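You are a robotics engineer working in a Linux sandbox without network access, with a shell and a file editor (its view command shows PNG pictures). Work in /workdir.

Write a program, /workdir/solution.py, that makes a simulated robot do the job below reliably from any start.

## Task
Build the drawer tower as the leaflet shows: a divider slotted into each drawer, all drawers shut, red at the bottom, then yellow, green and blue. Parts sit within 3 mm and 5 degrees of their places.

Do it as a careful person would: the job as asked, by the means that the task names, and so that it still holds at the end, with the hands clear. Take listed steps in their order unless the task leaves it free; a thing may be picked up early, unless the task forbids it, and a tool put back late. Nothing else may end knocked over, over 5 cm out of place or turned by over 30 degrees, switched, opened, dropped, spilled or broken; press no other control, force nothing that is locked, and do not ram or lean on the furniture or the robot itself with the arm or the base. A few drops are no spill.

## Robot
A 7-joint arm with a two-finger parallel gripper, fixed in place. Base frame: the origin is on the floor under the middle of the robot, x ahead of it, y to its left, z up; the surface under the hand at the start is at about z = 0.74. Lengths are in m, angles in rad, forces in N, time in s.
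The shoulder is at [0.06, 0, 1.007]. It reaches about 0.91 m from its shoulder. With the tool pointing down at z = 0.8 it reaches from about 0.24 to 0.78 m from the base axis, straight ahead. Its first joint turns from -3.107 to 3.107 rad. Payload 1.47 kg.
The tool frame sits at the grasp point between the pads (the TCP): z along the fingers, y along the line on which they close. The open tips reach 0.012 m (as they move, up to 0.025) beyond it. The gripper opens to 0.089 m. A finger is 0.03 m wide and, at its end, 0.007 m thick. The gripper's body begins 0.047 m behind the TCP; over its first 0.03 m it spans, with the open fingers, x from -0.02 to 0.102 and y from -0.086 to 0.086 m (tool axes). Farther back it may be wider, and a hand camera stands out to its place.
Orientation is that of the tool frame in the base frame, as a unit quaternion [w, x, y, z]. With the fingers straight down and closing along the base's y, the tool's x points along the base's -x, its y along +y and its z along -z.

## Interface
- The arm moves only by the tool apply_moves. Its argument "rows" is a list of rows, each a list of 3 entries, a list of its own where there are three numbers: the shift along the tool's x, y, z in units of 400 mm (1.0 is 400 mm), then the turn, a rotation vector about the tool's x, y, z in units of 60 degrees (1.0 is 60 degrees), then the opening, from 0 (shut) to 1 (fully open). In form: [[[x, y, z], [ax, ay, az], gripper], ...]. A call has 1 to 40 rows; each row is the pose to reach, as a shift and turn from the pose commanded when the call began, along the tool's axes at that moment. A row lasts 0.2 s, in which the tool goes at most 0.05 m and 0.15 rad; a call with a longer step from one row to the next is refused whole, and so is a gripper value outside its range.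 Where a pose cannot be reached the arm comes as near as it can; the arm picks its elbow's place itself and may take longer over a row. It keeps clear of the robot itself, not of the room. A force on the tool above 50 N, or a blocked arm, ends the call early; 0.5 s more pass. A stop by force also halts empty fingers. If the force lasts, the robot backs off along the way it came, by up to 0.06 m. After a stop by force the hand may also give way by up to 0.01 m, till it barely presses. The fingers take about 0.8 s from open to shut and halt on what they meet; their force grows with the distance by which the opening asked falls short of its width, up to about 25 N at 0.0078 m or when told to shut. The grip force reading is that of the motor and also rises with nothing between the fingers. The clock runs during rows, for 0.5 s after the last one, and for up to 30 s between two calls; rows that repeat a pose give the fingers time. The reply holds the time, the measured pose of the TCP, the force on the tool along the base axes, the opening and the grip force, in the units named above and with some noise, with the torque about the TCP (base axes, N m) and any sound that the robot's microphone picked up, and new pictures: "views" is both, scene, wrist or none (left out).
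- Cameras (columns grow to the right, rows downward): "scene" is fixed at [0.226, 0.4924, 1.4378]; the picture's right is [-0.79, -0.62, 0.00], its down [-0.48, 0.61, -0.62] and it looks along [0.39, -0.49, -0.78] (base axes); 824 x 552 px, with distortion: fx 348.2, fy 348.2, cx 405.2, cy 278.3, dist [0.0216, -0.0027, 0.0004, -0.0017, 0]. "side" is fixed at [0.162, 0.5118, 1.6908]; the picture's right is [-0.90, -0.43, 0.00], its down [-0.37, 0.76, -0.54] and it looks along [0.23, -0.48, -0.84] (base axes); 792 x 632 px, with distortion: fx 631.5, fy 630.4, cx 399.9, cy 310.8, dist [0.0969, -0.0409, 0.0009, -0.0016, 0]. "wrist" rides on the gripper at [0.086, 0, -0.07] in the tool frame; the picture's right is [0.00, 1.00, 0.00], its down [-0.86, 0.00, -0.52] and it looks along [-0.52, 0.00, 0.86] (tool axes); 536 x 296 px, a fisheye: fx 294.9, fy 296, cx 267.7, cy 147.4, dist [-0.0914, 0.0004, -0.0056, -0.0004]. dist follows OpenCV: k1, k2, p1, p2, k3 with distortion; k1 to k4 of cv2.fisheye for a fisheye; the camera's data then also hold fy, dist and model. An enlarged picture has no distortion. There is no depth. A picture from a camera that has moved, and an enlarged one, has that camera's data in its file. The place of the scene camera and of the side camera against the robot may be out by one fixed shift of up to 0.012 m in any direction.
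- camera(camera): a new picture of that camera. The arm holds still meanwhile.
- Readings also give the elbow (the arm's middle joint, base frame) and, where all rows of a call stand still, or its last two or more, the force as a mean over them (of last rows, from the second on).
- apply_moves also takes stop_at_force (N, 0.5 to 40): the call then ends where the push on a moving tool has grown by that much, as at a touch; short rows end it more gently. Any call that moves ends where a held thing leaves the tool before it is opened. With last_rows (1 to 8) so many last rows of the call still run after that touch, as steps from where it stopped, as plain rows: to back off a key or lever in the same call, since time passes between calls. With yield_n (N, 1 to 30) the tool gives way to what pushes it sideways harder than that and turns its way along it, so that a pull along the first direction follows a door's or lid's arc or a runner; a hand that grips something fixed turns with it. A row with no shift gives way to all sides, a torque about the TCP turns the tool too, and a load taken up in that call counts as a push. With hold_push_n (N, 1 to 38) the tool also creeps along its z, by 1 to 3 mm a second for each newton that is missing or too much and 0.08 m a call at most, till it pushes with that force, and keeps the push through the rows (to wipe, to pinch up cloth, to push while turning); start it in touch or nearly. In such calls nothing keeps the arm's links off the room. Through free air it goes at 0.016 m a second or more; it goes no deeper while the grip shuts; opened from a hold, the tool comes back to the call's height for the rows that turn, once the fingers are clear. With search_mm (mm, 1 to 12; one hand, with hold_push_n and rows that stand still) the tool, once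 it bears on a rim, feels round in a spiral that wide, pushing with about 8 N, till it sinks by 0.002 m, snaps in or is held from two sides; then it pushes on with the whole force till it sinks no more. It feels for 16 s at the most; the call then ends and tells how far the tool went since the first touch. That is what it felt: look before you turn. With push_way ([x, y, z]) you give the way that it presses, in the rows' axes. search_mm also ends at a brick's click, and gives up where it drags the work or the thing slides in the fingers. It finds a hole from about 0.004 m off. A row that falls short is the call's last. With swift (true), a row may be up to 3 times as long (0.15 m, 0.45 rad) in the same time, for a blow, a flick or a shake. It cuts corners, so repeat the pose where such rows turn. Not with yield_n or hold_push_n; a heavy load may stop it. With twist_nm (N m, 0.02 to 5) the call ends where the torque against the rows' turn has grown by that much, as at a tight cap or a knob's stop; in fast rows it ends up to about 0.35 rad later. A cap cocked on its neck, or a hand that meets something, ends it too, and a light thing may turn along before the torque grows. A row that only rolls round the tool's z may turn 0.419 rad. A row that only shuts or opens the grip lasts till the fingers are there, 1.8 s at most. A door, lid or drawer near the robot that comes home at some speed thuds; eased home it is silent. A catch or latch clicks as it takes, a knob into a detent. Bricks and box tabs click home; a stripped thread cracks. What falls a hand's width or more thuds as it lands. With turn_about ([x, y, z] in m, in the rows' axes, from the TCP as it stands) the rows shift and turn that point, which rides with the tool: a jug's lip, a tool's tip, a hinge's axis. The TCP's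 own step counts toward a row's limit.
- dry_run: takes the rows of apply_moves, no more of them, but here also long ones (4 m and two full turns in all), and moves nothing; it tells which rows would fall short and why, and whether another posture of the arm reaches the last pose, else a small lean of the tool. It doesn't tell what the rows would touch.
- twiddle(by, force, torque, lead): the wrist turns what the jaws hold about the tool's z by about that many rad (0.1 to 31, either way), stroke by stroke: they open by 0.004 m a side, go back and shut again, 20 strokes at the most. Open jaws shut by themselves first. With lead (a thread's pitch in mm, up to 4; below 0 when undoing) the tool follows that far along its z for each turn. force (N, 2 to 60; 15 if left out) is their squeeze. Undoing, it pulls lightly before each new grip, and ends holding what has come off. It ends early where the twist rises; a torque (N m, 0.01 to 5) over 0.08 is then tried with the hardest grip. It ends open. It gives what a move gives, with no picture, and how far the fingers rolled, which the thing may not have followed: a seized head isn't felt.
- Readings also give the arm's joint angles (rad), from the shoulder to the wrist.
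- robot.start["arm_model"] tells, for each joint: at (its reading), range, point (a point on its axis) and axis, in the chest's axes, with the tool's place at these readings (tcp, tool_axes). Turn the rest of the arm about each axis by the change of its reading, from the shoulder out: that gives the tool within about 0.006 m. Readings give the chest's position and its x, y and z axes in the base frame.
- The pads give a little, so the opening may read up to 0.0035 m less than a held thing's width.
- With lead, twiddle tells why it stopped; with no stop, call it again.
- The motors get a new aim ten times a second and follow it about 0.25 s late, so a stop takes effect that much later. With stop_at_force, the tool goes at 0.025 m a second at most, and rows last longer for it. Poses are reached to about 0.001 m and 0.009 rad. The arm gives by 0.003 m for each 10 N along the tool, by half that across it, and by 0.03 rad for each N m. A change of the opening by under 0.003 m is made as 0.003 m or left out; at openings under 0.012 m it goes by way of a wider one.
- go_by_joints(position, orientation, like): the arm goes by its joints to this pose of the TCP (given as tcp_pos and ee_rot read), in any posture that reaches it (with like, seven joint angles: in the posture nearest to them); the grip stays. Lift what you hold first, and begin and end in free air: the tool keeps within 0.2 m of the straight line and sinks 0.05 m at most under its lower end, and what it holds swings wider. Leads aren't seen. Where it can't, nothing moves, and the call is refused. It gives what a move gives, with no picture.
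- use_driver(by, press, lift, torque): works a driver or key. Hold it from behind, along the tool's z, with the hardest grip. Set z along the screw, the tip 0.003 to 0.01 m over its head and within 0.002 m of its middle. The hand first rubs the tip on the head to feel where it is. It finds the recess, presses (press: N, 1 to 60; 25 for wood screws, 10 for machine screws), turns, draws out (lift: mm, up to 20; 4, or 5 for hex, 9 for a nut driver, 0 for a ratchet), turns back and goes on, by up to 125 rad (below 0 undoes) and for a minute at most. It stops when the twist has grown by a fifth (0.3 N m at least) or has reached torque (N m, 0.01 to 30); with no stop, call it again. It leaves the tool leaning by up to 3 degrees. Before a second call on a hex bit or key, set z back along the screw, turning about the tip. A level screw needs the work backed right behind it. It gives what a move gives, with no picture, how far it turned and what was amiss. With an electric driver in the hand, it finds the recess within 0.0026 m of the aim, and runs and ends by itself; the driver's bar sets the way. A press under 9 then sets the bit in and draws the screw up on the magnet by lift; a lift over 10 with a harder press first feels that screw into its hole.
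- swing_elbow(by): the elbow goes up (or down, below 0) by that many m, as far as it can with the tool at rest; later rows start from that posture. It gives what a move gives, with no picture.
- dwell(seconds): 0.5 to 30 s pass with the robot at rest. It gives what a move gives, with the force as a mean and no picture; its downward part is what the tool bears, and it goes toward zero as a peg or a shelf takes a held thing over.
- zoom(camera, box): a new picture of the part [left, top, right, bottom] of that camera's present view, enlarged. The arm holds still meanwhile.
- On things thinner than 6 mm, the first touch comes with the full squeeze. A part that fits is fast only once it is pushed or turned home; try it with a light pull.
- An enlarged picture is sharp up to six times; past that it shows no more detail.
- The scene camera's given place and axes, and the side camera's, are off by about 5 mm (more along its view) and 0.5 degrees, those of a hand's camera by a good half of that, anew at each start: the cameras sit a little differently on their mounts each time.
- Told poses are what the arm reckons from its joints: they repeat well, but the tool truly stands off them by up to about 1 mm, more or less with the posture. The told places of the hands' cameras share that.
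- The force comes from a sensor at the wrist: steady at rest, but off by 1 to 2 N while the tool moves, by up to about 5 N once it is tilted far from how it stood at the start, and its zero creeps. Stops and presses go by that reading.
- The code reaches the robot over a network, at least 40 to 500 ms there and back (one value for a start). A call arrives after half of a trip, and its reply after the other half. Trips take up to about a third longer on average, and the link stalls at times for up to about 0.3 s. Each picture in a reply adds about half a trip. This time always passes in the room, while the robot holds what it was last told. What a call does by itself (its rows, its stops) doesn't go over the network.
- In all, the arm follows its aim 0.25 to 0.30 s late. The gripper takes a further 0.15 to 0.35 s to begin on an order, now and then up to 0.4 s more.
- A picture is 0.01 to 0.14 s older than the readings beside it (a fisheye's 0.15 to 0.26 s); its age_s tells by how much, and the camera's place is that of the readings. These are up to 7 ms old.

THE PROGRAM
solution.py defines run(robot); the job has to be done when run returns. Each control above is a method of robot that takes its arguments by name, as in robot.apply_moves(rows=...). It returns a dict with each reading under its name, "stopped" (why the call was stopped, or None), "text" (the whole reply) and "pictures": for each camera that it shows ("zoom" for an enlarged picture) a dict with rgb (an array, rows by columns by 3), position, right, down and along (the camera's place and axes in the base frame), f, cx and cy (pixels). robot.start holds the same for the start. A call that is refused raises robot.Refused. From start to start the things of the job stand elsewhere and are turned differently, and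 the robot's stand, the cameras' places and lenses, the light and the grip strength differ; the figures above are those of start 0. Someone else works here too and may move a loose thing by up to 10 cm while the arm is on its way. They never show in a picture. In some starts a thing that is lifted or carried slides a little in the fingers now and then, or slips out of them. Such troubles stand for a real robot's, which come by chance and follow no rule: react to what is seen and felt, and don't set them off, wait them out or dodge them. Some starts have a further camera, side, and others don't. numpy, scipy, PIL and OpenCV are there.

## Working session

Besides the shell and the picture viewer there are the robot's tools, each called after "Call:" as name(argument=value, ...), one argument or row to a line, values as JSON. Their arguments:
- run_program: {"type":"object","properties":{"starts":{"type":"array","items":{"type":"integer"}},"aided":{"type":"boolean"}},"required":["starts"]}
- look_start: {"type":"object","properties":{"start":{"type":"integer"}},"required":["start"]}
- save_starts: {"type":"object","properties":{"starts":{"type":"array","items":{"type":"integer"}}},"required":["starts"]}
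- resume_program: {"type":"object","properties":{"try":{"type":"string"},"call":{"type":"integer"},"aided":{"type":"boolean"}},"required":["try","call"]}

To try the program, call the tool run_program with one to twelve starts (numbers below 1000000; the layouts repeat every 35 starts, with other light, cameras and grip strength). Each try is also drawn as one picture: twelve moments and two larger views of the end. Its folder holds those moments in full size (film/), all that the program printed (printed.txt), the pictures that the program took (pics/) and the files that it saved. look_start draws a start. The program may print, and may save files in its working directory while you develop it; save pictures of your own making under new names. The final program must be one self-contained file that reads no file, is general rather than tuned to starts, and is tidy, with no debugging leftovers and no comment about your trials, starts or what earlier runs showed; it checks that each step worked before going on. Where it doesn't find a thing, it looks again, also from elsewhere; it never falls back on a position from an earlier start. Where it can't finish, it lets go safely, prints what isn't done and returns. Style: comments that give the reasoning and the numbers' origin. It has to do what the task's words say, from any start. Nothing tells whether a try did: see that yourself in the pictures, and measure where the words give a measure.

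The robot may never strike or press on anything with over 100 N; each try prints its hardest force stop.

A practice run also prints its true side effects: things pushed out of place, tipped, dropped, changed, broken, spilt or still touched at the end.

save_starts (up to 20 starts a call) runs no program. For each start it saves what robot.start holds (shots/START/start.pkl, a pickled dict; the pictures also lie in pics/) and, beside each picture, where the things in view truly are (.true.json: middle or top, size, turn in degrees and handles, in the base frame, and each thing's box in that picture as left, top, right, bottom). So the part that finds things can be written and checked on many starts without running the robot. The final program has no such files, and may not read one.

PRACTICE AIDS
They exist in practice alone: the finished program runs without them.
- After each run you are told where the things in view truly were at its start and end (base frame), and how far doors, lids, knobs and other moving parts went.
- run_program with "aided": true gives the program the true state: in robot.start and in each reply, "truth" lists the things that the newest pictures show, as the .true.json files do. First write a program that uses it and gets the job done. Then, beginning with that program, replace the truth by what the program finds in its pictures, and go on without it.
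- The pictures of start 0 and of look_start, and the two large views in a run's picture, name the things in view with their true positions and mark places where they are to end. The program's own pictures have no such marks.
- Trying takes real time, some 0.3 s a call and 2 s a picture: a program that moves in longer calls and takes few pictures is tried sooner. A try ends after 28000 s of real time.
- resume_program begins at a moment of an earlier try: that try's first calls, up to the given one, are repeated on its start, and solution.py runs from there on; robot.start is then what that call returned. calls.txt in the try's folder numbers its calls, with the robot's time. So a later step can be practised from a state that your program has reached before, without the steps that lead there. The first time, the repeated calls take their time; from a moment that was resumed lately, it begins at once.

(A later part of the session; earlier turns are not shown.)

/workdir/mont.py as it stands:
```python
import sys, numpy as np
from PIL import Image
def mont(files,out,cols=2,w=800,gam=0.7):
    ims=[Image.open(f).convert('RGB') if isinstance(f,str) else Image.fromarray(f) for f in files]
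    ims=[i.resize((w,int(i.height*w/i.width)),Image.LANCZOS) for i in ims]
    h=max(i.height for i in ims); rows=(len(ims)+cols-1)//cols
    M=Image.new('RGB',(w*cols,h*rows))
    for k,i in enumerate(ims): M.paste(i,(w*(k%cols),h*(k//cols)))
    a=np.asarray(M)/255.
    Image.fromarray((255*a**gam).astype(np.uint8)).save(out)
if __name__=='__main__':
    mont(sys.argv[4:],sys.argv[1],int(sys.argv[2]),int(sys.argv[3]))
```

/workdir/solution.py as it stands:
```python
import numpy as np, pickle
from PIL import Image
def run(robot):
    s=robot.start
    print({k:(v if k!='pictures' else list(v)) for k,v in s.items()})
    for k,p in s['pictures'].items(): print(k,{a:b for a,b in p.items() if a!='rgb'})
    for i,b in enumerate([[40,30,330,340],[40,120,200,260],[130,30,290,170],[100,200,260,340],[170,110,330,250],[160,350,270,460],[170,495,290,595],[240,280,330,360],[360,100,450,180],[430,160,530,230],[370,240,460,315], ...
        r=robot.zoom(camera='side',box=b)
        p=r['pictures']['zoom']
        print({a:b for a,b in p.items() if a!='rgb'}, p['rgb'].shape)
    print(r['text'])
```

```bash
cd /workdir; cat > tab2.py <<'E'
import pickle,json,glob,numpy as np
for s in range(20):
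    d=pickle.load(open(f'shots/{s}/start.pkl','rb'))
    th={}
    for f in glob.glob(f'shots/{s}/pics/*.true.json'):
        for t in json.load(open(f))['things']: th[(t['name'],tuple(t['centre']))]=t
    m=d['arm_model']; sh=np.array(m['point'][0])
    print('==',s,m['point'][0],m['tcp'],d['tcp_pos'],d['elbow'], 'scene',d['pictures']['scene']['position'],d['pictures']['scene']['rgb'].shape,d['pictures']['scene']['f'],'side',d['pictures']['side']['position'],d['pictures']['side']['f'])
    print('  ',' | '.join(f"{k[0].split()[0][:3]}{k[0].split()[-1][:2]} {np.hypot(t['centre'][0]-sh[0],t['centre'][1]-sh[1]):.2f}" for k,t in sorted(th.items()) if 'black' not in k[0]))
    for k,t in th.items():
        if 'leaf' in k[0]: print(t)
E
python3 tab2.py; python3 mont.py m3.png 4 480 $(for i in $(seq 0 19); do echo shots/$i/pics/000_side.png; done)
```

```text
== 0 [0.06, 0.0, 0.0] [0.3329, -0.4113, 0.055] [0.3325, -0.4116, 1.062] [0.0969, -0.056, 1.297] scene [0.226  0.4924 1.4378] (552, 824, 3) 348.2 side [0.162  0.5118 1.6908] 631.5
   bludr 0.42 | divbl 0.49 | gredr 0.57 | reddr 0.65 | tiefr 0.41 | tiefr 0.37 | tiefr 0.58 | tiefr 0.60 | towco 0.70 | weipl 0.54 | yeldr 0.38
== 1 [0.06, 0.0, 0.0] [0.4503, -0.0073, -0.0277] [0.4503, -0.0075, 0.9794] [0.0649, -0.19, 1.2361] scene [0.0561 0.4905 1.2793] (552, 824, 3) 413.8 side [ 0.2002 -0.7431  1.4538] 704.8
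   bludr 0.39 | divbl 0.52 | drale 0.72 | gredr 0.50 | reddr 0.54 | tiefr 0.34 | tiefr 0.47 | tiefr 0.50 | tiefr 0.60 | towco 0.70 | weipl 0.39 | yeldr 0.32
{'name': 'drawer tower leaflet', 'centre': [0.766, 0.139, 0.873], 'size': [0.42, 0.193, 0.265], 'yaw': -90.0, 'tilt': 0, 'foot_top_z': [0.74, 1.005], 'box': [-17, 66, 312, 326]}
== 2 [0.06, 0.0, 0.0] [0.5029, 0.0122, 0.0757] [0.5029, 0.012, 1.0828] [0.11, -0.139, 1.2649] scene [ 0.4063 -0.4921  1.2782] (552, 824, 3) 291.2 side [ 0.0089 -0.8993  1.8479] 844.9
   bludr 0.57 | gredr 0.69 | reddr 0.75 | tiefr 0.42 | tiefr 0.57 | tiefr 0.62 | tiefr 0.71 | towco 0.87 | weipl 0.65 | yeldr 0.48
== 3 [0.06, 0.0, 0.0] [0.2586, -0.3132, 0.0287] [0.2584, -0.3132, 1.0357] [0.0313, 0.0479, 1.2989] scene [0.4033 0.6404 1.4382] (552, 824, 3) 330.3 side [ 0.568  -0.9745  1.8138] 844.9
   bludr 0.42 | divbl 0.50 | gredr 0.49 | reddr 0.58 | tiefr 0.32 | tiefr 0.53 | tiefr 0.49 | tiefr 0.60 | towco 0.74 | weipl 0.48 | yeldr 0.30
== 4 [0.06, 0.0, 0.0] [0.4251, 0.1264, 0.0121] [0.4253, 0.1264, 1.019] [0.1082, -0.159, 1.2538] scene [ 0.2264 -0.4892  1.2809] (552, 824, 3) 359.3 side [ 0.2969 -0.6499  1.5592] 634.7
   bludr 0.61 | gredr 0.71 | reddr 0.82 | tiefr 0.50 | tiefr 0.63 | tiefr 0.68 | tiefr 0.81 | towco 0.87 | weipl 0.68 | yeldr 0.55
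== 5 [0.06, 0.0, 0.0] [0.2006, -0.371, 0.0464] [0.2005, -0.3711, 1.0536] [0.0491, 0.0289, 1.303] scene [0.4019 0.4901 1.4382] (552, 824, 3) 386.0 side [0.2062 0.3893 1.678 ] 636.1
   bludr 0.45 | divbl 0.57 | gredr 0.60 | reddr 0.80 | tiefr 0.53 | tiefr 0.43 | tiefr 0.68 | tiefr 0.63 | towco 0.76 | weipl 0.59 | yeldr 0.42
== 6 [0.06, 0.0, 0.0] [0.4554, -0.2783, -0.0092] [0.4555, -0.2781, 0.9977] [0.1102, -0.0351, 1.2979] scene [0.0533 0.4894 1.4391] (552, 824, 3) 424.6 side [-0.0502 -1.0605  1.5985] 844.9
   bludr 0.46 | divbl 0.59 | gredr 0.62 | reddr 0.64 | tiefr 0.42 | tiefr 0.53 | tiefr 0.61 | tiefr 0.69 | towco 0.79 | weipl 0.58 | yeldr 0.42
== 7 [0.06, 0.0, 0.0] [0.4125, -0.3382, 0.0443] [0.4124, -0.3384, 1.0512] [0.103, -0.0441, 1.298] scene [ 0.0571 -0.4923  1.2785] (552, 824, 3) 355.5 side [0.1739 0.5128 1.7212] 660.3
   bludr 0.40 | divbl 0.52 | gredr 0.50 | reddr 0.61 | tiefr 0.31 | tiefr 0.46 | tiefr 0.54 | tiefr 0.67 | towco 0.72 | weipl 0.48 | yeldr 0.31
== 8 [0.06, 0.0, 0.0] [0.3849, -0.2568, 0.0578] [0.3848, -0.257, 1.0647] [0.049, 0.006, 1.3042] scene [0.061  0.4932 1.4414] (552, 824, 3) 317.4 side [0.1295 0.5083 1.5723] 626.7
   bludr 0.60 | divbl 0.67 | gredr 0.71 | reddr 0.79 | tiefr 0.61 | tiefr 0.58 | tiefr 0.72 | tiefr 0.73 | towco 0.85 | weipl 0.53 | yeldr 0.51
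== 9 [0.06, 0.0, 0.0] [0.1659, -0.4355, 0.0313] [0.1657, -0.4356, 1.0384] [0.0649, -0.021, 1.304] scene [ 0.2226 -0.4917  1.2772] (552, 824, 3) 387.8 side [0.3836 0.4648 1.6821] 604.0
   bludr 0.59 | gredr 0.65 | reddr 0.75 | tiefr 0.43 | tiefr 0.55 | tiefr 0.58 | tiefr 0.70 | towco 0.84 | weipl 0.65 | yeldr 0.49
== 10 [0.06, 0.0, 0.0] [0.4586, -0.2734, 0.0263] [0.4587, -0.2737, 1.0334] [0.1069, -0.0321, 1.2991] scene [0.2217 0.491  1.4374] (552, 824, 3) 358.4 side [-0.0311  0.4236  1.687 ] 713.2
   bludr 0.40 | divbl 0.49 | gredr 0.55 | reddr 0.57 | tiefr 0.40 | tiefr 0.55 | tiefr 0.60 | tiefr 0.70 | towco 0.68 | weipl 0.54 | yeldr 0.37
== 11 [0.06, 0.0, 0.0] [0.1097, -0.4783, 0.0782] [0.1093, -0.4783, 1.0852] [0.0661, -0.055, 1.3] scene [0.4003 0.4896 1.4384] (552, 824, 3) 352.1 side [ 0.0559 -0.773   1.4947] 784.0
   bludr 0.53 | gredr 0.60 | reddr 0.65 | tiefr 0.34 | tiefr 0.53 | tiefr 0.52 | tiefr 0.61 | towco 0.80 | weipl 0.36 | yeldr 0.45
== 12 [0.06, 0.0, 0.0] [0.495, -0.2003, -0.011] [0.495, -0.2006, 0.996] [0.111, -0.0231, 1.299] scene [0.2243 0.4928 1.4369] (552, 824, 3) 328.3 side [0.0648 0.5867 1.699 ] 691.3
   bludr 0.35 | divbl 0.46 | drale 0.69 | gredr 0.47 | reddr 0.55 | tiefr 0.31 | tiefr 0.59 | tiefr 0.50 | tiefr 0.72 | towco 0.66 | weipl 0.48 | yeldr 0.32
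{'name': 'drawer tower leaflet', 'centre': [0.749, 0.074, 0.873], 'size': [0.42, 0.193, 0.265], 'yaw': -83.0, 'tilt': 0, 'foot_top_z': [0.74, 1.005], 'box': [206, 84, 386, 294]}
== 13 [0.06, 0.0, 0.0] [0.3112, -0.2975, 0.0742] [0.3113, -0.2977, 1.0811] [0.0361, 0.0269, 1.302] scene [ 0.3976 -0.6415  1.4372] (552, 824, 3) 385.3 side [ 0.0407 -0.7978  1.4094] 694.2
   bludr 0.53 | divbl 0.66 | gredr 0.59 | reddr 0.66 | tiefr 0.46 | tiefr 0.47 | tiefr 0.60 | tiefr 0.66 | towco 0.87 | weipl 0.40 | yeldr 0.46
== 14 [0.06, 0.0, 0.0] [0.314, -0.373, 0.0487] [0.3139, -0.373, 1.0558] [0.073, -0.02, 1.3038] scene [0.0573 0.4909 1.4398] (552, 824, 3) 430.2 side [0.3293 0.4816 1.6787] 613.6
   bludr 0.51 | divbl 0.56 | gredr 0.61 | reddr 0.67 | tiefr 0.49 | tiefr 0.57 | tiefr 0.46 | tiefr 0.66 | towco 0.80 | weipl 0.63 | yeldr 0.45
== 15 [0.06, 0.0, 0.0] [0.4213, -0.2343, 0.0374] [0.4213, -0.2343, 1.0445] [0.0671, 0.004, 1.3049] scene [ 0.0542 -0.6402  1.4388] (552, 824, 3) 411.1 side [ 0.3616 -0.8253  1.6754] 687.7
   bludr 0.47 | divbl 0.57 | drale 0.72 | gredr 0.52 | reddr 0.67 | tiefr 0.30 | tiefr 0.39 | tiefr 0.46 | tiefr 0.67 | towco 0.76 | weipl 0.49 | yeldr 0.37
{'name': 'drawer tower leaflet', 'centre': [0.779, -0.056, 0.873], 'size': [0.42, 0.193, 0.265], 'yaw': -75.0, 'tilt': 0, 'foot_top_z': [0.74, 1.005], 'box': [489, 112, 723, 297]}
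== 16 [0.06, 0.0, 0.0] [0.4999, -0.1876, -0.0214] [0.4998, -0.1877, 0.9856] [0.1129, -0.022, 1.299] scene [0.4061 0.4921 1.2781] (552, 824, 3) 336.5 side [-0.2581 -0.9538  1.5461] 844.9
   bludr 0.44 | divbl 0.53 | drale 0.77 | gredr 0.58 | reddr 0.62 | tiefr 0.53 | tiefr 0.40 | tiefr 0.59 | tiefr 0.57 | towco 0.78 | weipl 0.52 | yeldr 0.36
{'name': 'drawer tower leaflet', 'centre': [0.828, -0.092, 0.873], 'size': [0.42, 0.193, 0.265], 'yaw': -94.0, 'tilt': 0, 'foot_top_z': [0.74, 1.005], 'box': [318, 56, 492, 260]}
== 17 [0.06, 0.0, 0.0] [0.2691, -0.3118, 0.0552] [0.2689, -0.312, 1.0623] [0.032, 0.0429, 1.3] scene [0.2308 0.4938 1.4406] (552, 824, 3) 276.5 side [0.021  0.5282 1.5924] 671.4
   bludr 0.40 | divbl 0.54 | gredr 0.49 | reddr 0.52 | tiefr 0.32 | tiefr 0.47 | tiefr 0.51 | tiefr 0.64 | towco 0.72 | weipl 0.50 | yeldr 0.31
== 18 [0.06, 0.0, 0.0] [0.3297, -0.2222, -0.0131] [0.3296, -0.2223, 0.994] [0.0109, 0.0558, 1.295] scene [0.2255 0.4907 1.4389] (552, 824, 3) 318.4 side [ 0.0563 -0.9909  1.6858] 844.9
   bludr 0.52 | divbl 0.64 | gredr 0.63 | reddr 0.68 | tiefr 0.45 | tiefr 0.61 | tiefr 0.63 | tiefr 0.71 | towco 0.82 | weipl 0.63 | yeldr 0.47
== 19 [0.06, 0.0, 0.0] [0.392, -0.0195, 0.0528] [0.392, -0.0195, 1.0598] [0.0298, -0.218, 1.208] scene [0.2292 0.4926 1.2799] (552, 824, 3) 378.8 side [ 0.1232 -0.8316  1.8524] 844.9
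   bludr 0.50 | gredr 0.66 | reddr 0.67 | tiefr 0.42 | tiefr 0.61 | tiefr 0.58 | tiefr 0.78 | towco 0.78 | weipl 0.64 | yeldr 0.44
```

```bash
mkdir -p /workdir/dev && cd /workdir && cat > dev/base.py <<'E'
import numpy as np, cv2, pickle, time, os, sys
from scipy.spatial.transform import Rotation as Rot
def pose(R=None,p=(0,0,0)):
    T=np.eye(4); T[:3,3]=p
    if R is not None: T[:3,:3]=R
    return T
def rot(v): return Rot.from_rotvec(v).as_matrix()
def down(yaw,lean=0.):
    return rot([0,0,yaw])@np.diag([1.,-1,-1])@rot([0,lean,0])
def tool(r):
    w,x,y,z=r['ee_rot']; return pose(Rot.from_quat([x,y,z,w]).as_matrix(),r['tcp_pos'])
class Kin:
    def __init__(s,st):
        m=st['arm_model']; C=pose(np.array(st['chest axes']).T,st['chest position'])
        s.at=np.array(m['at']); s.lim=np.array(m['range'])
        s.pt=np.array(m['point'])@C[:3,:3].T+C[:3,3]; s.ax=np.array(m['axis'])@C[:3,:3].T
        s.ax/=np.linalg.norm(s.ax,axis=1)[:,None]
        s.T0=C@pose(Rot.from_matrix(np.array(m['tool_axes']).T).as_matrix(),m['tcp'])
    def fk(s,q):
        G=np.eye(4); P=[];A=[]
        for i in range(7):
            P.append(G[:3,:3]@s.pt[i]+G[:3,3]); A.append(G[:3,:3]@s.ax[i])
            R=rot(s.ax[i]*(q[i]-s.at[i])); G=G@pose(R,s.pt[i]-R@s.pt[i])
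        return G@s.T0,np.array(P),np.array(A)
    def ik(s,T):
        az=np.arctan2(T[1,3],T[0,3]-.06); yaw=np.arctan2(T[1,0],T[0,0])
        q=np.array([az,.4,0,1.6,0,1.1,(az-yaw+np.pi)%(2*np.pi)-np.pi]); fr=[0,1,3,4,5,6]
        for k in range(60):
            F,P,A=s.fk(q); e=np.r_[T[:3,3]-F[:3,3],.3*Rot.from_matrix(T[:3,:3]@F[:3,:3].T).as_rotvec()]
            if np.abs(e).max()<1e-4: return q
            J=np.vstack([np.cross(A,F[:3,3]-P).T,.3*A.T])[:,fr]
            d=J.T@np.linalg.solve(J@J.T+1e-4*np.eye(6),e); q[fr]+=d*min(1,.4/np.abs(d).max())
        return None
class Arm:
    def __init__(s,robot):
        s.robot=robot; s.r=robot.start; s.g=1.; s.kin=Kin(robot.start) if 'arm_model' in robot.start else None; s.log=[]
    @property
    def T(s): return tool(s.r)
    def rows(s,rows,**k):
        s.r=s.robot.apply_moves(rows=rows,**k); return s.r
    def line(s,T,g=None,step=.04,hold=0,**k):
        if g is not None: s.g=g
        D=np.linalg.inv(s.T)@T; v=Rot.from_matrix(D[:3,:3]).as_rotvec()
        n=int(max(np.linalg.norm(D[:3,3])/step,np.linalg.norm(v)/.13))+1
        rows=[[list(D[:3,3]*i/n/.4),list(v*i/n/np.radians(60)),s.g] for i in range(1,n+1)]
        return s.rows(rows+rows[-1:]*hold,**k)
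    def grip(s,g):
        s.g=g; return s.rows([[[0,0,0],[0,0,0],g]]*2)
    def jump(s,T):
        q=s.kin.ik(T); x,y,z,w=Rot.from_matrix(T[:3,:3]).as_quat()
        s.r=s.robot.go_by_joints(position=list(T[:3,3]),orientation=[w,x,y,z],like=list(q)); return s.r
    def shot(s,tag,cam='wrist',box=None):
        r=s.robot.camera(camera=cam) if box is None else s.robot.zoom(camera=cam,box=[float(b) for b in box])
        p=r['pictures'][cam if box is None else 'zoom']
        s.log.append(dict(tag=tag,cam=cam,pic=p,r={k:v for k,v in s.r.items() if k!='pictures'},rr={k:v for k,v in r.items() if k!='pictures'},box=box))
        return p
    def save(s): pickle.dump(s.log,open('log.pkl','wb'))
def project(p,X):
    c=(np.atleast_2d(X)-p['position'])@np.array([p['right'],p['down'],p['along']]).T
    xy=c[:,:2]/c[:,2:]
    if p.get('model')=='fisheye':
        r=np.linalg.norm(xy,axis=1)+1e-12; t=np.arctan(r); k=p['dist']
        xy=xy*(t*(1+k[0]*t**2+k[1]*t**4+k[2]*t**6+k[3]*t**8)/r)[:,None]
    elif p.get('model')=='radial':
        k1,k2,p1,p2,k3=p['dist']; x,y=xy.T; r2=x*x+y*y; f=1+k1*r2+k2*r2**2+k3*r2**3
        xy=np.c_[x*f+2*p1*x*y+p2*(r2+2*x*x),y*f+p1*(r2+2*y*y)+2*p2*x*y]
    return xy*[p['f'],p.get('fy',p['f'])]+[p['cx'],p['cy']]
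E
cat > dev/e1.py <<'E'
def run(robot):
    a=Arm(robot); print(os.getcwd(), os.path.exists('/workdir/dev'))
    th=robot.start['truth']; t0=time.time()
    a.jump(pose(down(0),[.4,0,1.05])); print(a.r['text'],time.time()-t0); print(a.r.keys())
    a.line(pose(down(0),[.4,0,1.05]),views='wrist'); print(a.r['text'],time.time()-t0)
    p=a.shot('top'); print(a.log[-1]['rr'].keys(), a.log[-1]['rr']['text'])
    names=['weighted foot plate','yellow stacking drawer','tier frame','divider block','tower top cover']
    for n in names:
        t=[x for x in th if x['name']==n][0]; c=np.array(t['centre'])
        for dy in (0,90,180,270):
            yaw=np.radians(t['yaw']+dy)
            for z in (.86,):
                T=pose(down(yaw),[c[0]+.02*np.cos(yaw),c[1]+.02*np.sin(yaw),z])
                q=a.kin.ik(T)
                if q is None or abs(q[6])>3.0: print('skip',n,dy); continue
                if c[0]>.55 and abs(c[1])<.3 and np.cos(yaw)>.5: print('skip leaf',n,dy); continue
                U=a.T.copy(); U[2,3]=.93; a.line(U)
                U=T.copy(); U[2,3]=.93
                try: a.jump(U)
                except robot.Refused as e: print('refused',e); continue
                a.line(T,hold=2); print(n,dy,np.round(a.T[:3,3]-T[:3,3],4),np.round(Rot.from_matrix(a.T[:3,:3]@T[:3,:3].T).as_rotvec(),4),a.r['joint angles'],np.round(q,2),a.r['clock'],time.time()-t0)
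                p=a.shot((n,dy,'full'))
                h=np.array(t['size'])/2; R=rot([0,0,np.radians(t['yaw'])])
                X=np.array([[i,j,k] for i in(-1,1) for j in(-1,1) for k in(-1,1)])*h@R.T+c
                uv=project(p,X); lo=np.maximum(uv.min(0)-8,0); hi=np.minimum(uv.max(0)+8,[535,295])
                z=a.shot((n,dy,'zoom'),box=[*lo,*hi]); print(lo,hi,z['rgb'].shape,z['f'],z['cx'],z['cy'])
    a.save()
E
cat dev/base.py dev/e1.py > solution.py
```

```text
(no output)
```

Call:
run_program(
  starts=[0],
  aided=true,
)

```text
start 0: the program crashed; ended at 124 s after 94 calls; force stops 0; side effects: none; picture: runs/003_start0/film.png
truly, at the start (base frame, m): weighted foot plate middle [0.597, 0.064, 0.749], turned -155.0 degrees; tier frame middle [0.429, 0.179, 0.763], turned -90.0 degrees; red stacking drawer middle [0.653, -0.266, 0.757], turned 22.0 degrees; black divider middle [0.343, -0.362, 0.758], turned -87.0 degrees; tier frame middle [0.43, 0.035, 0.763], turned 142.0 degrees; yellow stacking drawer middle [0.424, -0.12, 0.757], turned -87.0 degrees; black divider middle [0.379, -0.36, 0.758], turned -87.0 degrees; tier frame middle [0.606, 0.253, 0.763], turned 2.0 degrees; green stacking drawer middle [0.62, -0.092, 0.757], turned -88.0 degrees; black divider middle [0.415, -0.358, 0.758], turned -87.0 degrees; tier frame middle [0.459, 0.416, 0.763], turned -66.0 degrees; blue stacking drawer middle [0.403, -0.239, 0.757], turned -97.0 degrees; black divider middle [0.451, -0.356, 0.758], turned -87.0 degrees; tower top cover middle [0.603, -0.436, 0.754], turned 60.0 degrees; divider block middle [0.397, -0.359, 0.746], turned -87.0 degrees
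truly, at the end (base frame, m): weighted foot plate middle [0.597, 0.064, 0.749], turned -155.0 degrees; tier frame middle [0.429, 0.179, 0.763], turned -90.0 degrees; red stacking drawer middle [0.653, -0.266, 0.757], turned 22.0 degrees; black divider middle [0.343, -0.362, 0.758], turned -87.0 degrees; tier frame middle [0.43, 0.035, 0.763], turned 142.0 degrees; yellow stacking drawer middle [0.424, -0.12, 0.757], turned -87.0 degrees; black divider middle [0.379, -0.36, 0.758], turned -87.0 degrees; tier frame middle [0.606, 0.253, 0.763], turned 2.0 degrees; green stacking drawer middle [0.62, -0.092, 0.757], turned -88.0 degrees; black divider middle [0.415, -0.358, 0.758], turned -87.0 degrees; tier frame middle [0.459, 0.416, 0.763], turned -66.0 degrees; blue stacking drawer middle [0.403, -0.239, 0.757], turned -97.0 degrees; black divider middle [0.451, -0.356, 0.758], turned -87.0 degrees; tower top cover middle [0.603, -0.436, 0.754], turned 60.0 degrees; divider block middle [0.397, -0.359, 0.746], turned -87.0 degrees
0.0003] [0.0013 0.0043 0.0014] [-0.777, 0.258, -0.07, 2.042, 0.021, 0.846, 0.66] [-0.84  0.25  0.    2.05 -0.    0.84  0.68] 78.4 23.10795831680298
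[153.2464335   79.78693463] [382.2131129  200.03941529] (536, 536, 3) 628.4 267.8 286.0
divider block 90 [-0.0001 -0.0007  0.0002] [ 0.      0.     -0.0004] [-0.803, 0.25, 0.017, 2.051, -0.005, 0.841, -0.836] [-0.79  0.25  0.    2.06 -0.    0.84 -0.84] 85.3 24.99189019203186
[189.7574225   35.08703103] [340.66415736 226.52858691] (536, 536, 3) 762.1 275.2 318.9
divider block 180 [ 0.      0.0007 -0.0007] [ 0.0028  0.0001 -0.0071] [-0.841, 0.168, 0.054, 2.168, -0.01, 0.81, -2.398] [-0.79  0.17  0.    2.17 -0.    0.81 -2.41] 90.7 26.701035022735596
[152.14929496  77.96842332] [381.63917374 199.68259016] (536, 536, 3) 625.9 270.1 288.4
divider block 270 [-0.0004 -0.0004 -0.0003] [-0.002  -0.0001 -0.0044] [-0.656, 0.176, -0.197, 2.161, 0.047, 0.808, 2.21] [-0.85  0.17  0.    2.16 -0.    0.81  2.24] 99.5 28.895564079284668
[193.79511663  34.28455274] [345.33945995 226.63596487] (536, 536, 3) 757.9 262.1 319.7
tower top cover 0 [ 0.0003  0.0004 -0.0009] [-0.001   0.0017 -0.0017] [-0.646, 0.944, -0.002, 0.934, 0.0, 1.265, -1.691] [-0.65  0.94  0.    0.94 -0.    1.26 -1.7 ] 107.6 30.92405676841736
[161.51226548  71.15747654] [371.18303264 217.40696307] (536, 536, 3) 689.9 271.8 276.2
tower top cover 90 [ 0.0006  0.0004 -0.0006] [ 0.0009 -0.0044 -0.0003] [-0.672, 0.843, -0.017, 1.114, 0.019, 1.183, 2.974] [-0.68  0.84  0.    1.11 -0.    1.19  2.98] 116.5 33.29504895210266
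[178.03007496  51.45913921] [355.08116113 227.3540581 ] (536, 536, 3) 816.4 271.6 293.7
tower top cover 180 [-0.0001 -0.0002 -0.0003] [-0.0047  0.0042  0.    ] [-0.733, 0.986, 0.068, 0.862, -0.065, 1.297, 1.415] [-0.7   0.98  0.    0.86 -0.    1.29  1.39] 122.0 34.8156521320343
[164.24707738  72.74219974] [373.12505964 218.79194623] (536, 536, 3) 693.8 264.9 272.2
Traceback (most recent call last):
  File "solution.py", line 86, in run
    try: a.jump(U)
         ~~~~~~^^^
  File "solution.py", line 51, in jump
    s.r=s.robot.go_by_joints(position=list(T[:3,3]),orientation=[w,x,y,z],like=list(q)); return s.r
                                                                               ~~~~^^^
TypeError: 'NoneType' object is not iterable
```

```bash
cd /workdir; head -c 5000 runs/003_start0/printed.txt; ls runs/003_start0 runs/003_start0/pics | head -30; head -8 runs/003_start0/calls.txt | cut -c1-300
python3 - <<'E'
import re
s=open('/workdir/dev/e1.py').read()
s=s.replace("if q is None or abs(q[6])>3.0:","U=T.copy(); U[2,3]=.93\n                if q is None or abs(q[6])>3.0 or a.kin.ik(U) is None:")
open('/workdir/dev/e1.py','w').write(s)
E
cat dev/base.py dev/e1.py > solution.py
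```

```text
/workdir/runs/003_start0 True
clock: 3.2
tcp_pos: [0.3996, 0.0006, 1.0503]
ee_rot: [0.0, 1.0, -0.001, 0.0]
ft_force: [-0.2, 0.1, 0.2]
torque: [-0.01, -0.03, -0.01]
grip_width: 0.0888
gripper_force: 0.1
joint angles: [-0.016, -0.475, 0.014, 2.251, 0.005, 1.365, -0.002]
elbow: [-0.0271, 0.002, 1.292]
chest position: [0.0001, 0.0, 1.0069]
chest axes: [[1.0, 0.0, 0.0], [0.0, 1.0, 0.0], [0.0, 0.0, 1.0]] 0.4935591220855713
dict_keys(['stopped', 'text', 'clock', 'tcp_pos', 'ee_rot', 'ft_force', 'torque', 'grip_width', 'gripper_force', 'joint angles', 'elbow', 'chest position', 'chest axes', 'truth', 'pictures'])
clock: 4.1
tcp_pos: [0.4006, -0.0003, 1.0495]
ee_rot: [0.0, 1.0, -0.002, -0.001]
ft_force: [-0.2, 0.0, 0.1]
torque: [0.0, -0.03, 0.0]
grip_width: 0.0888
gripper_force: 0.0
joint angles: [-0.016, -0.471, 0.012, 2.251, 0.005, 1.361, -0.003]
elbow: [-0.0258, 0.0021, 1.2921]
joints allow a turn about the tool's z of: [4.363, -4.363]
chest position: [0.0001, 0.0, 1.0069]
chest axes: [[1.0, 0.0, 0.0], [0.0, 1.0, 0.0], [0.0, 0.0, 1.0]] 1.4649617671966553
dict_keys(['stopped', 'text', 'taken', 'truth']) taken
weighted foot plate 0 [-0.0005  0.0003 -0.0004] [ 0.0009 -0.0039  0.0012] [0.066, 0.295, 0.044, 1.991, -0.016, 0.852, 2.822] [ 0.11  0.3   0.    1.99 -0.    0.86  2.81] 10.9 2.9069936275482178
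[161.74844195  65.47225593] [375.51999091 212.48774023] (536, 536, 3) 671.4 265.2 290.0
weighted foot plate 90 [-0.0001 -0.0013  0.    ] [-0.0005 -0.0044 -0.006 ] [0.068, 0.37, 0.014, 1.878, -0.007, 0.888, 1.227] [ 0.08  0.37  0.    1.87 -0.    0.89  1.22] 16.4 4.590373992919922
[177.21406911  51.10941557] [358.22089492 225.85290054] (536, 536, 3) 796.9 267.8 296.2
skip leaf weighted foot plate 180
weighted foot plate 270 [-0.0004 -0.0002  0.    ] [ 0.0017 -0.0011 -0.0016] [0.124, 0.333, 0.031, 1.932, -0.01, 0.876, -1.845] [ 0.15  0.33  0.    1.93 -0.    0.88 -1.85] 23.6 6.920659065246582
[177.05194881  47.03349937] [358.36911712 222.78047482] (536, 536, 3) 791.8 267.6 307.3
yellow stacking drawer 0 [-0.     -0.0003 -0.0001] [ 0.  0. -0.] [-0.353, -0.096, -0.014, 2.485, 0.0, 0.752, 1.152] [-0.37 -0.1   0.    2.48  0.    0.75  1.15] 30.7 8.778892278671265
[149.37992574  76.69546745] [387.26196678 220.38902535] (536, 536, 3) 598.7 266.2 265.0
yellow stacking drawer 90 [-0.0007  0.0004  0.0001] [ 0.0019  0.0021 -0.0004] [-0.246, -0.061, -0.054, 2.445, -0.003, 0.761, -0.351] [-0.3  -0.06  0.    2.45 -0.    0.76 -0.35] 36.0 10.518827199935913
[180.42970964  41.70420069] [354.24162835 240.71329606] (536, 536, 3) 725.9 269.0 286.4
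yellow stacking drawer 180 [ 0.0001 -0.0004  0.0003] [-0.0001  0.0028 -0.    ] [-0.218, -0.141, -0.052, 2.531, -0.01, 0.754, -1.885] [-0.27 -0.14  0.    2.53  0.    0.75 -1.89] 41.4 12.143776893615723
[147.8937262   74.02768305] [386.31125374 218.47689324] (536, 536, 3) 597.0 269.3 270.4
yellow stacking drawer 270 [-0.     -0.0004  0.0002] [0.0019 0.004  0.0056] [-0.368, -0.18, 0.028, 2.571, 0.009, 0.756, 2.738] [-0.34 -0.18  0.    2.57  0.    0.75  2.75] 50.3 14.686943769454956
[182.93444808  41.34546093] [356.65130938 241.23384811] (536, 536, 3) 721.6 261.7 286.1
tier frame 0 [-0.0001 -0.0016 -0.0004] [-0.0014 -0.0014 -0.0028] [0.407, -0.065, -0.002, 2.45, -0.003, 0.754, 1.981] [ 0.41 -0.06  0.    2.45 -0.    0.76  1.98] 54.8 16.071717739105225
[154.9995447   74.22331426] [382.05666347 236.63703896] (536, 536, 3) 622.4 265.6 247.8
tier frame 90 [-0.0001  0.0003  0.0001] [ 0.004 -0.002 -0.004] [0.487, 0.017, -0.056, 2.354, 0.003, 0.766, 0.431] [ 0.43  0.02  0.    2.35 -0.    0.77  0.43] 60.2 17.80093741416931
[170.90597121  54.16563411] [363.65422917 246.09503742] (536, 536, 3) 740.6 269.1 259.5
tier frame 180 [-0.0003  0.0001  0.0005] [ 0.0014  0.0014 -0.0028] [0.565, -0.009, -0.072, 2.384, 0.003, 0.766, -1.077] [ 0.5  -0.01  0.    2.39 -0.    0.76 -1.08] 65.5 19.438944816589355
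[153.23448135  69.86233428] [380.67808944 232.76975931] (536, 536, 3) 623.5 269.9 257.9
tier frame 270 [-0.0005 -0.0001  0.0002] [-0.    -0.002 -0.002] [0.485, -0.094, -0.009, 2.484, -0.002, 0.752, -2.663] [ 0.47 -0.09  0.    2.48  0.    0.75 -2.67] 71.0 21.074111938476562
[172.23519059  52.94463898] [365.5232506  245.23093067] (536, 536, 3) 739.6 264.4 262.7
divider block 0 [-0.0003 -0.0001 -0.0003] [0.0013 0.0043 0.0014] [-0.777, 0.258, -0.07, 2.042, 0.021, 0.846, 0.66] [-0.84  0.25  0.    2.05 -0.    0.84  0.68] 78.4 23.10795831680298
[153.2464335   79.78693463] [382.2131129  200.03941529] (536, 536, 3) 628.4 267.8 286.0
divider block 90 [-0.0001 -0.0007  0.0002] [ 0.      0.     -0.0004] [-0.803, 0.25, 0.017, 2.051, -0.005, 0.841, -0.836] [-0.79  0.25  0.    2.06 -0.    0.84 -0.84] 85.3 24.99189019203186
[189.7574225   35.08703103] [340.66415736 226.52858691] (536, 536, 3) 762.1 275.2 318.9
divider block 180 [ 0.      0.0007 -0.0007] [ 0.0028  0.0001 -0.0071] [-0.841, 0.168, 0.054, 2.168, -0.01, 0.81, -2.398] [-0.79  0.17  0.    2.17 -0.    0.81 -2.41] 90.7 26.701035022735596
[152.14929496  77.96842332] [381.63917374 19runs/003_start0:
calls.txt
film
film.png
pics
printed.txt
solution.py

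runs/003_start0/pics:
000_scene.json
000_scene.png
000_side.json
000_side.png
000_wrist.json
000_wrist.png
002_wrist.json
002_wrist.png
003_wrist.json
003_wrist.png
009_wrist.json
009_wrist.png
010_zoom.json
010_zoom.png
015_wrist.json
015_wrist.png
016_zoom.json
016_zoom.png
021_wrist.json
021_wrist.png
022_zoom.json
1 3.2 s go_by_joints
2 4.1 s apply_moves
3 4.3 s camera
4 5.5 s apply_moves
5 9.5 s go_by_joints
6 10.9 s apply_moves
7 11.1 s camera
8 11.2 s zoom
```

Call:
run_program(
  starts=[0],
  aided=true,
)

```text
start 0: the program ran to its end; ended at 123 s after 93 calls; force stops 0; side effects: none; picture: runs/004_start0/film.png
truly, at the start (base frame, m): weighted foot plate middle [0.597, 0.064, 0.749], turned -155.0 degrees; tier frame middle [0.429, 0.179, 0.763], turned -90.0 degrees; red stacking drawer middle [0.653, -0.266, 0.757], turned 22.0 degrees; black divider middle [0.343, -0.362, 0.758], turned -87.0 degrees; tier frame middle [0.43, 0.035, 0.763], turned 142.0 degrees; yellow stacking drawer middle [0.424, -0.12, 0.757], turned -87.0 degrees; black divider middle [0.379, -0.36, 0.758], turned -87.0 degrees; tier frame middle [0.606, 0.253, 0.763], turned 2.0 degrees; green stacking drawer middle [0.62, -0.092, 0.757], turned -88.0 degrees; black divider middle [0.415, -0.358, 0.758], turned -87.0 degrees; tier frame middle [0.459, 0.416, 0.763], turned -66.0 degrees; blue stacking drawer middle [0.403, -0.239, 0.757], turned -97.0 degrees; black divider middle [0.451, -0.356, 0.758], turned -87.0 degrees; tower top cover middle [0.603, -0.436, 0.754], turned 60.0 degrees; divider block middle [0.397, -0.359, 0.746], turned -87.0 degrees
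truly, at the end (base frame, m): weighted foot plate middle [0.597, 0.064, 0.749], turned -155.0 degrees; tier frame middle [0.429, 0.179, 0.763], turned -90.0 degrees; red stacking drawer middle [0.653, -0.266, 0.757], turned 22.0 degrees; black divider middle [0.343, -0.362, 0.758], turned -87.0 degrees; tier frame middle [0.43, 0.035, 0.763], turned 142.0 degrees; yellow stacking drawer middle [0.424, -0.12, 0.757], turned -87.0 degrees; black divider middle [0.379, -0.36, 0.758], turned -87.0 degrees; tier frame middle [0.606, 0.253, 0.763], turned 2.0 degrees; green stacking drawer middle [0.62, -0.092, 0.757], turned -88.0 degrees; black divider middle [0.415, -0.358, 0.758], turned -87.0 degrees; tier frame middle [0.459, 0.416, 0.763], turned -66.0 degrees; blue stacking drawer middle [0.403, -0.239, 0.757], turned -97.0 degrees; black divider middle [0.451, -0.356, 0.758], turned -87.0 degrees; tower top cover middle [0.603, -0.436, 0.754], turned 60.0 degrees; divider block middle [0.397, -0.359, 0.746], turned -87.0 degrees
739.1 273.2 262.4
tier frame 180 [-0.0003  0.0004  0.0006] [0.0042 0.0042 0.0057] [0.574, -0.007, -0.08, 2.384, 0.005, 0.768, -1.087] [ 0.5  -0.01  0.    2.39 -0.    0.76 -1.08] 66.0 20.179643392562866
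[154.29426283  69.7874592 ] [382.02127008 233.82793566] (536, 536, 3) 622.0 266.6 256.6
tier frame 270 [0.0003 0.0002 0.0001] [-0.004 -0.006 -0.006] [0.489, -0.093, -0.012, 2.482, -0.01, 0.75, -2.651] [ 0.47 -0.09  0.    2.48  0.    0.75 -2.67] 71.5 21.916460514068604
[171.52172253  51.4315361 ] [365.38883067 244.43434859] (536, 536, 3) 737.6 265.5 266.2
divider block 0 [ 0.0004 -0.0004  0.0001] [0.0028 0.0001 0.0014] [-0.792, 0.258, -0.054, 2.04, 0.019, 0.845, 0.661] [-0.84  0.25  0.    2.05 -0.    0.84  0.68] 78.9 23.9755859375
[154.47985494  79.70592713] [382.97426203 199.76759527] (536, 536, 3) 630.2 264.9 286.4
divider block 90 [ 0.0005  0.0002 -0.0003] [ 0.0022 -0.0059 -0.0044] [-0.819, 0.248, 0.033, 2.056, -0.003, 0.834, -0.831] [-0.79  0.25  0.    2.06 -0.    0.84 -0.84] 84.2 25.65733551979065
[191.24423798  36.84374819] [342.23572263 228.72613005] (536, 536, 3) 761.1 271.0 312.9
divider block 180 [-0.0008  0.      0.0008] [-0.0001  0.0028  0.0028] [-0.857, 0.164, 0.068, 2.166, -0.017, 0.813, -2.403] [-0.79  0.17  0.    2.17 -0.    0.81 -2.41] 91.2 27.480470180511475
[154.47324143  76.22330347] [382.76650349 197.41069152] (536, 536, 3) 628.8 265.2 293.6
divider block 270 [0.0002 0.0003 0.0005] [ 0.      0.     -0.0004] [-0.665, 0.175, -0.188, 2.157, 0.045, 0.813, 2.208] [-0.85  0.17  0.    2.16 -0.    0.81  2.24] 100.0 29.69566798210144
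[192.89192831  33.63128808] [343.91444491 225.68574908] (536, 536, 3) 759.5 265.6 322.2
tower top cover 0 [0.0001 0.0005 0.0001] [0.0025 0.0037 0.0045] [-0.649, 0.948, 0.003, 0.925, -0.003, 1.274, -1.698] [-0.65  0.94  0.    0.94 -0.    1.26 -1.7 ] 108.1 31.805076837539673
[162.91202055  70.20919978] [371.5868474  217.00740591] (536, 536, 3) 693.0 269.0 278.1
tower top cover 90 [-0.0001  0.      0.0006] [ 0.0005  0.0019 -0.0047] [-0.668, 0.845, -0.021, 1.105, 0.017, 1.194, 2.979] [-0.68  0.84  0.    1.11 -0.    1.19  2.98] 117.0 34.11005878448486
[180.32115769  51.75131857] [355.95786721 227.14633249] (536, 536, 3) 823.2 266.2 293.7
tower top cover 180 [-0.0001  0.0005 -0.0001] [0. 0. 0.] [-0.709, 0.983, 0.009, 0.866, -0.007, 1.295, 1.393] [-0.7   0.98  0.    0.86 -0.    1.29  1.39] 122.6 35.70768880844116
[164.10737979  70.80276345] [373.20880012 216.82509052] (536, 536, 3) 691.7 265.1 277.6
skip tower top cover 270
```

```bash
cd /workdir; python3 - <<'E'
import pickle,numpy as np
from mont import mont
L=pickle.load(open('runs/004_start0/log.pkl','rb'))
print([ (i,l['tag']) for i,l in enumerate(L)])
Z=[l for l in L if l['tag'][-1]=='zoom']
mont([l['pic']['rgb'] for l in Z],'m1.png',5,400)
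mont([L[0]['pic']['rgb'],L[7]['pic']['rgb']],'m2.png',1,1072)
E
```

```text
[(0, 'top'), (1, ('weighted foot plate', 0, 'full')), (2, ('weighted foot plate', 0, 'zoom')), (3, ('weighted foot plate', 90, 'full')), (4, ('weighted foot plate', 90, 'zoom')), (5, ('weighted foot plate', 270, 'full')), (6, ('weighted foot plate', 270, 'zoom')), (7, ('yellow stacking drawer', 0, 'full')), (8, ('yellow stacking drawer', 0, 'zoom')), (9, ('yellow stacking drawer', 90, 'full')), (10, ('yellow stacking drawer', 90, 'zoom')), (11, ('yellow stacking drawer', 180, 'full')), (12, ('yellow stacking drawer', 180, 'zoom')), (13, ('yellow stacking drawer', 270, 'full')), (14, ('yellow stacking drawer', 270, 'zoom')), (15, ('tier frame', 0, 'full')), (16, ('tier frame', 0, 'zoom')), (17, ('tier frame', 90, 'full')), (18, ('tier frame', 90, 'zoom')), (19, ('tier frame', 180, 'full')), (20, ('tier frame', 180, 'zoom')), (21, ('tier frame', 270, 'full')), (22, ('tier frame', 270, 'zoom')), (23, ('divider block', 0, 'full')), (24, ('divider block', 0, 'zoom')), (25, ('divider block', 90, 'full')), (26, ('divider block', 90, 'zoom')), (27, ('divider block', 180, 'full')), (28, ('divider block', 180, 'zoom')), (29, ('divider block', 270, 'full')), (30, ('divider block', 270, 'zoom')), (31, ('tower top cover', 0, 'full')), (32, ('tower top cover', 0, 'zoom')), (33, ('tower top cover', 90, 'full')), (34, ('tower top cover', 90, 'zoom')), (35, ('tower top cover', 180, 'full')), (36, ('tower top cover', 180, 'zoom'))]
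```

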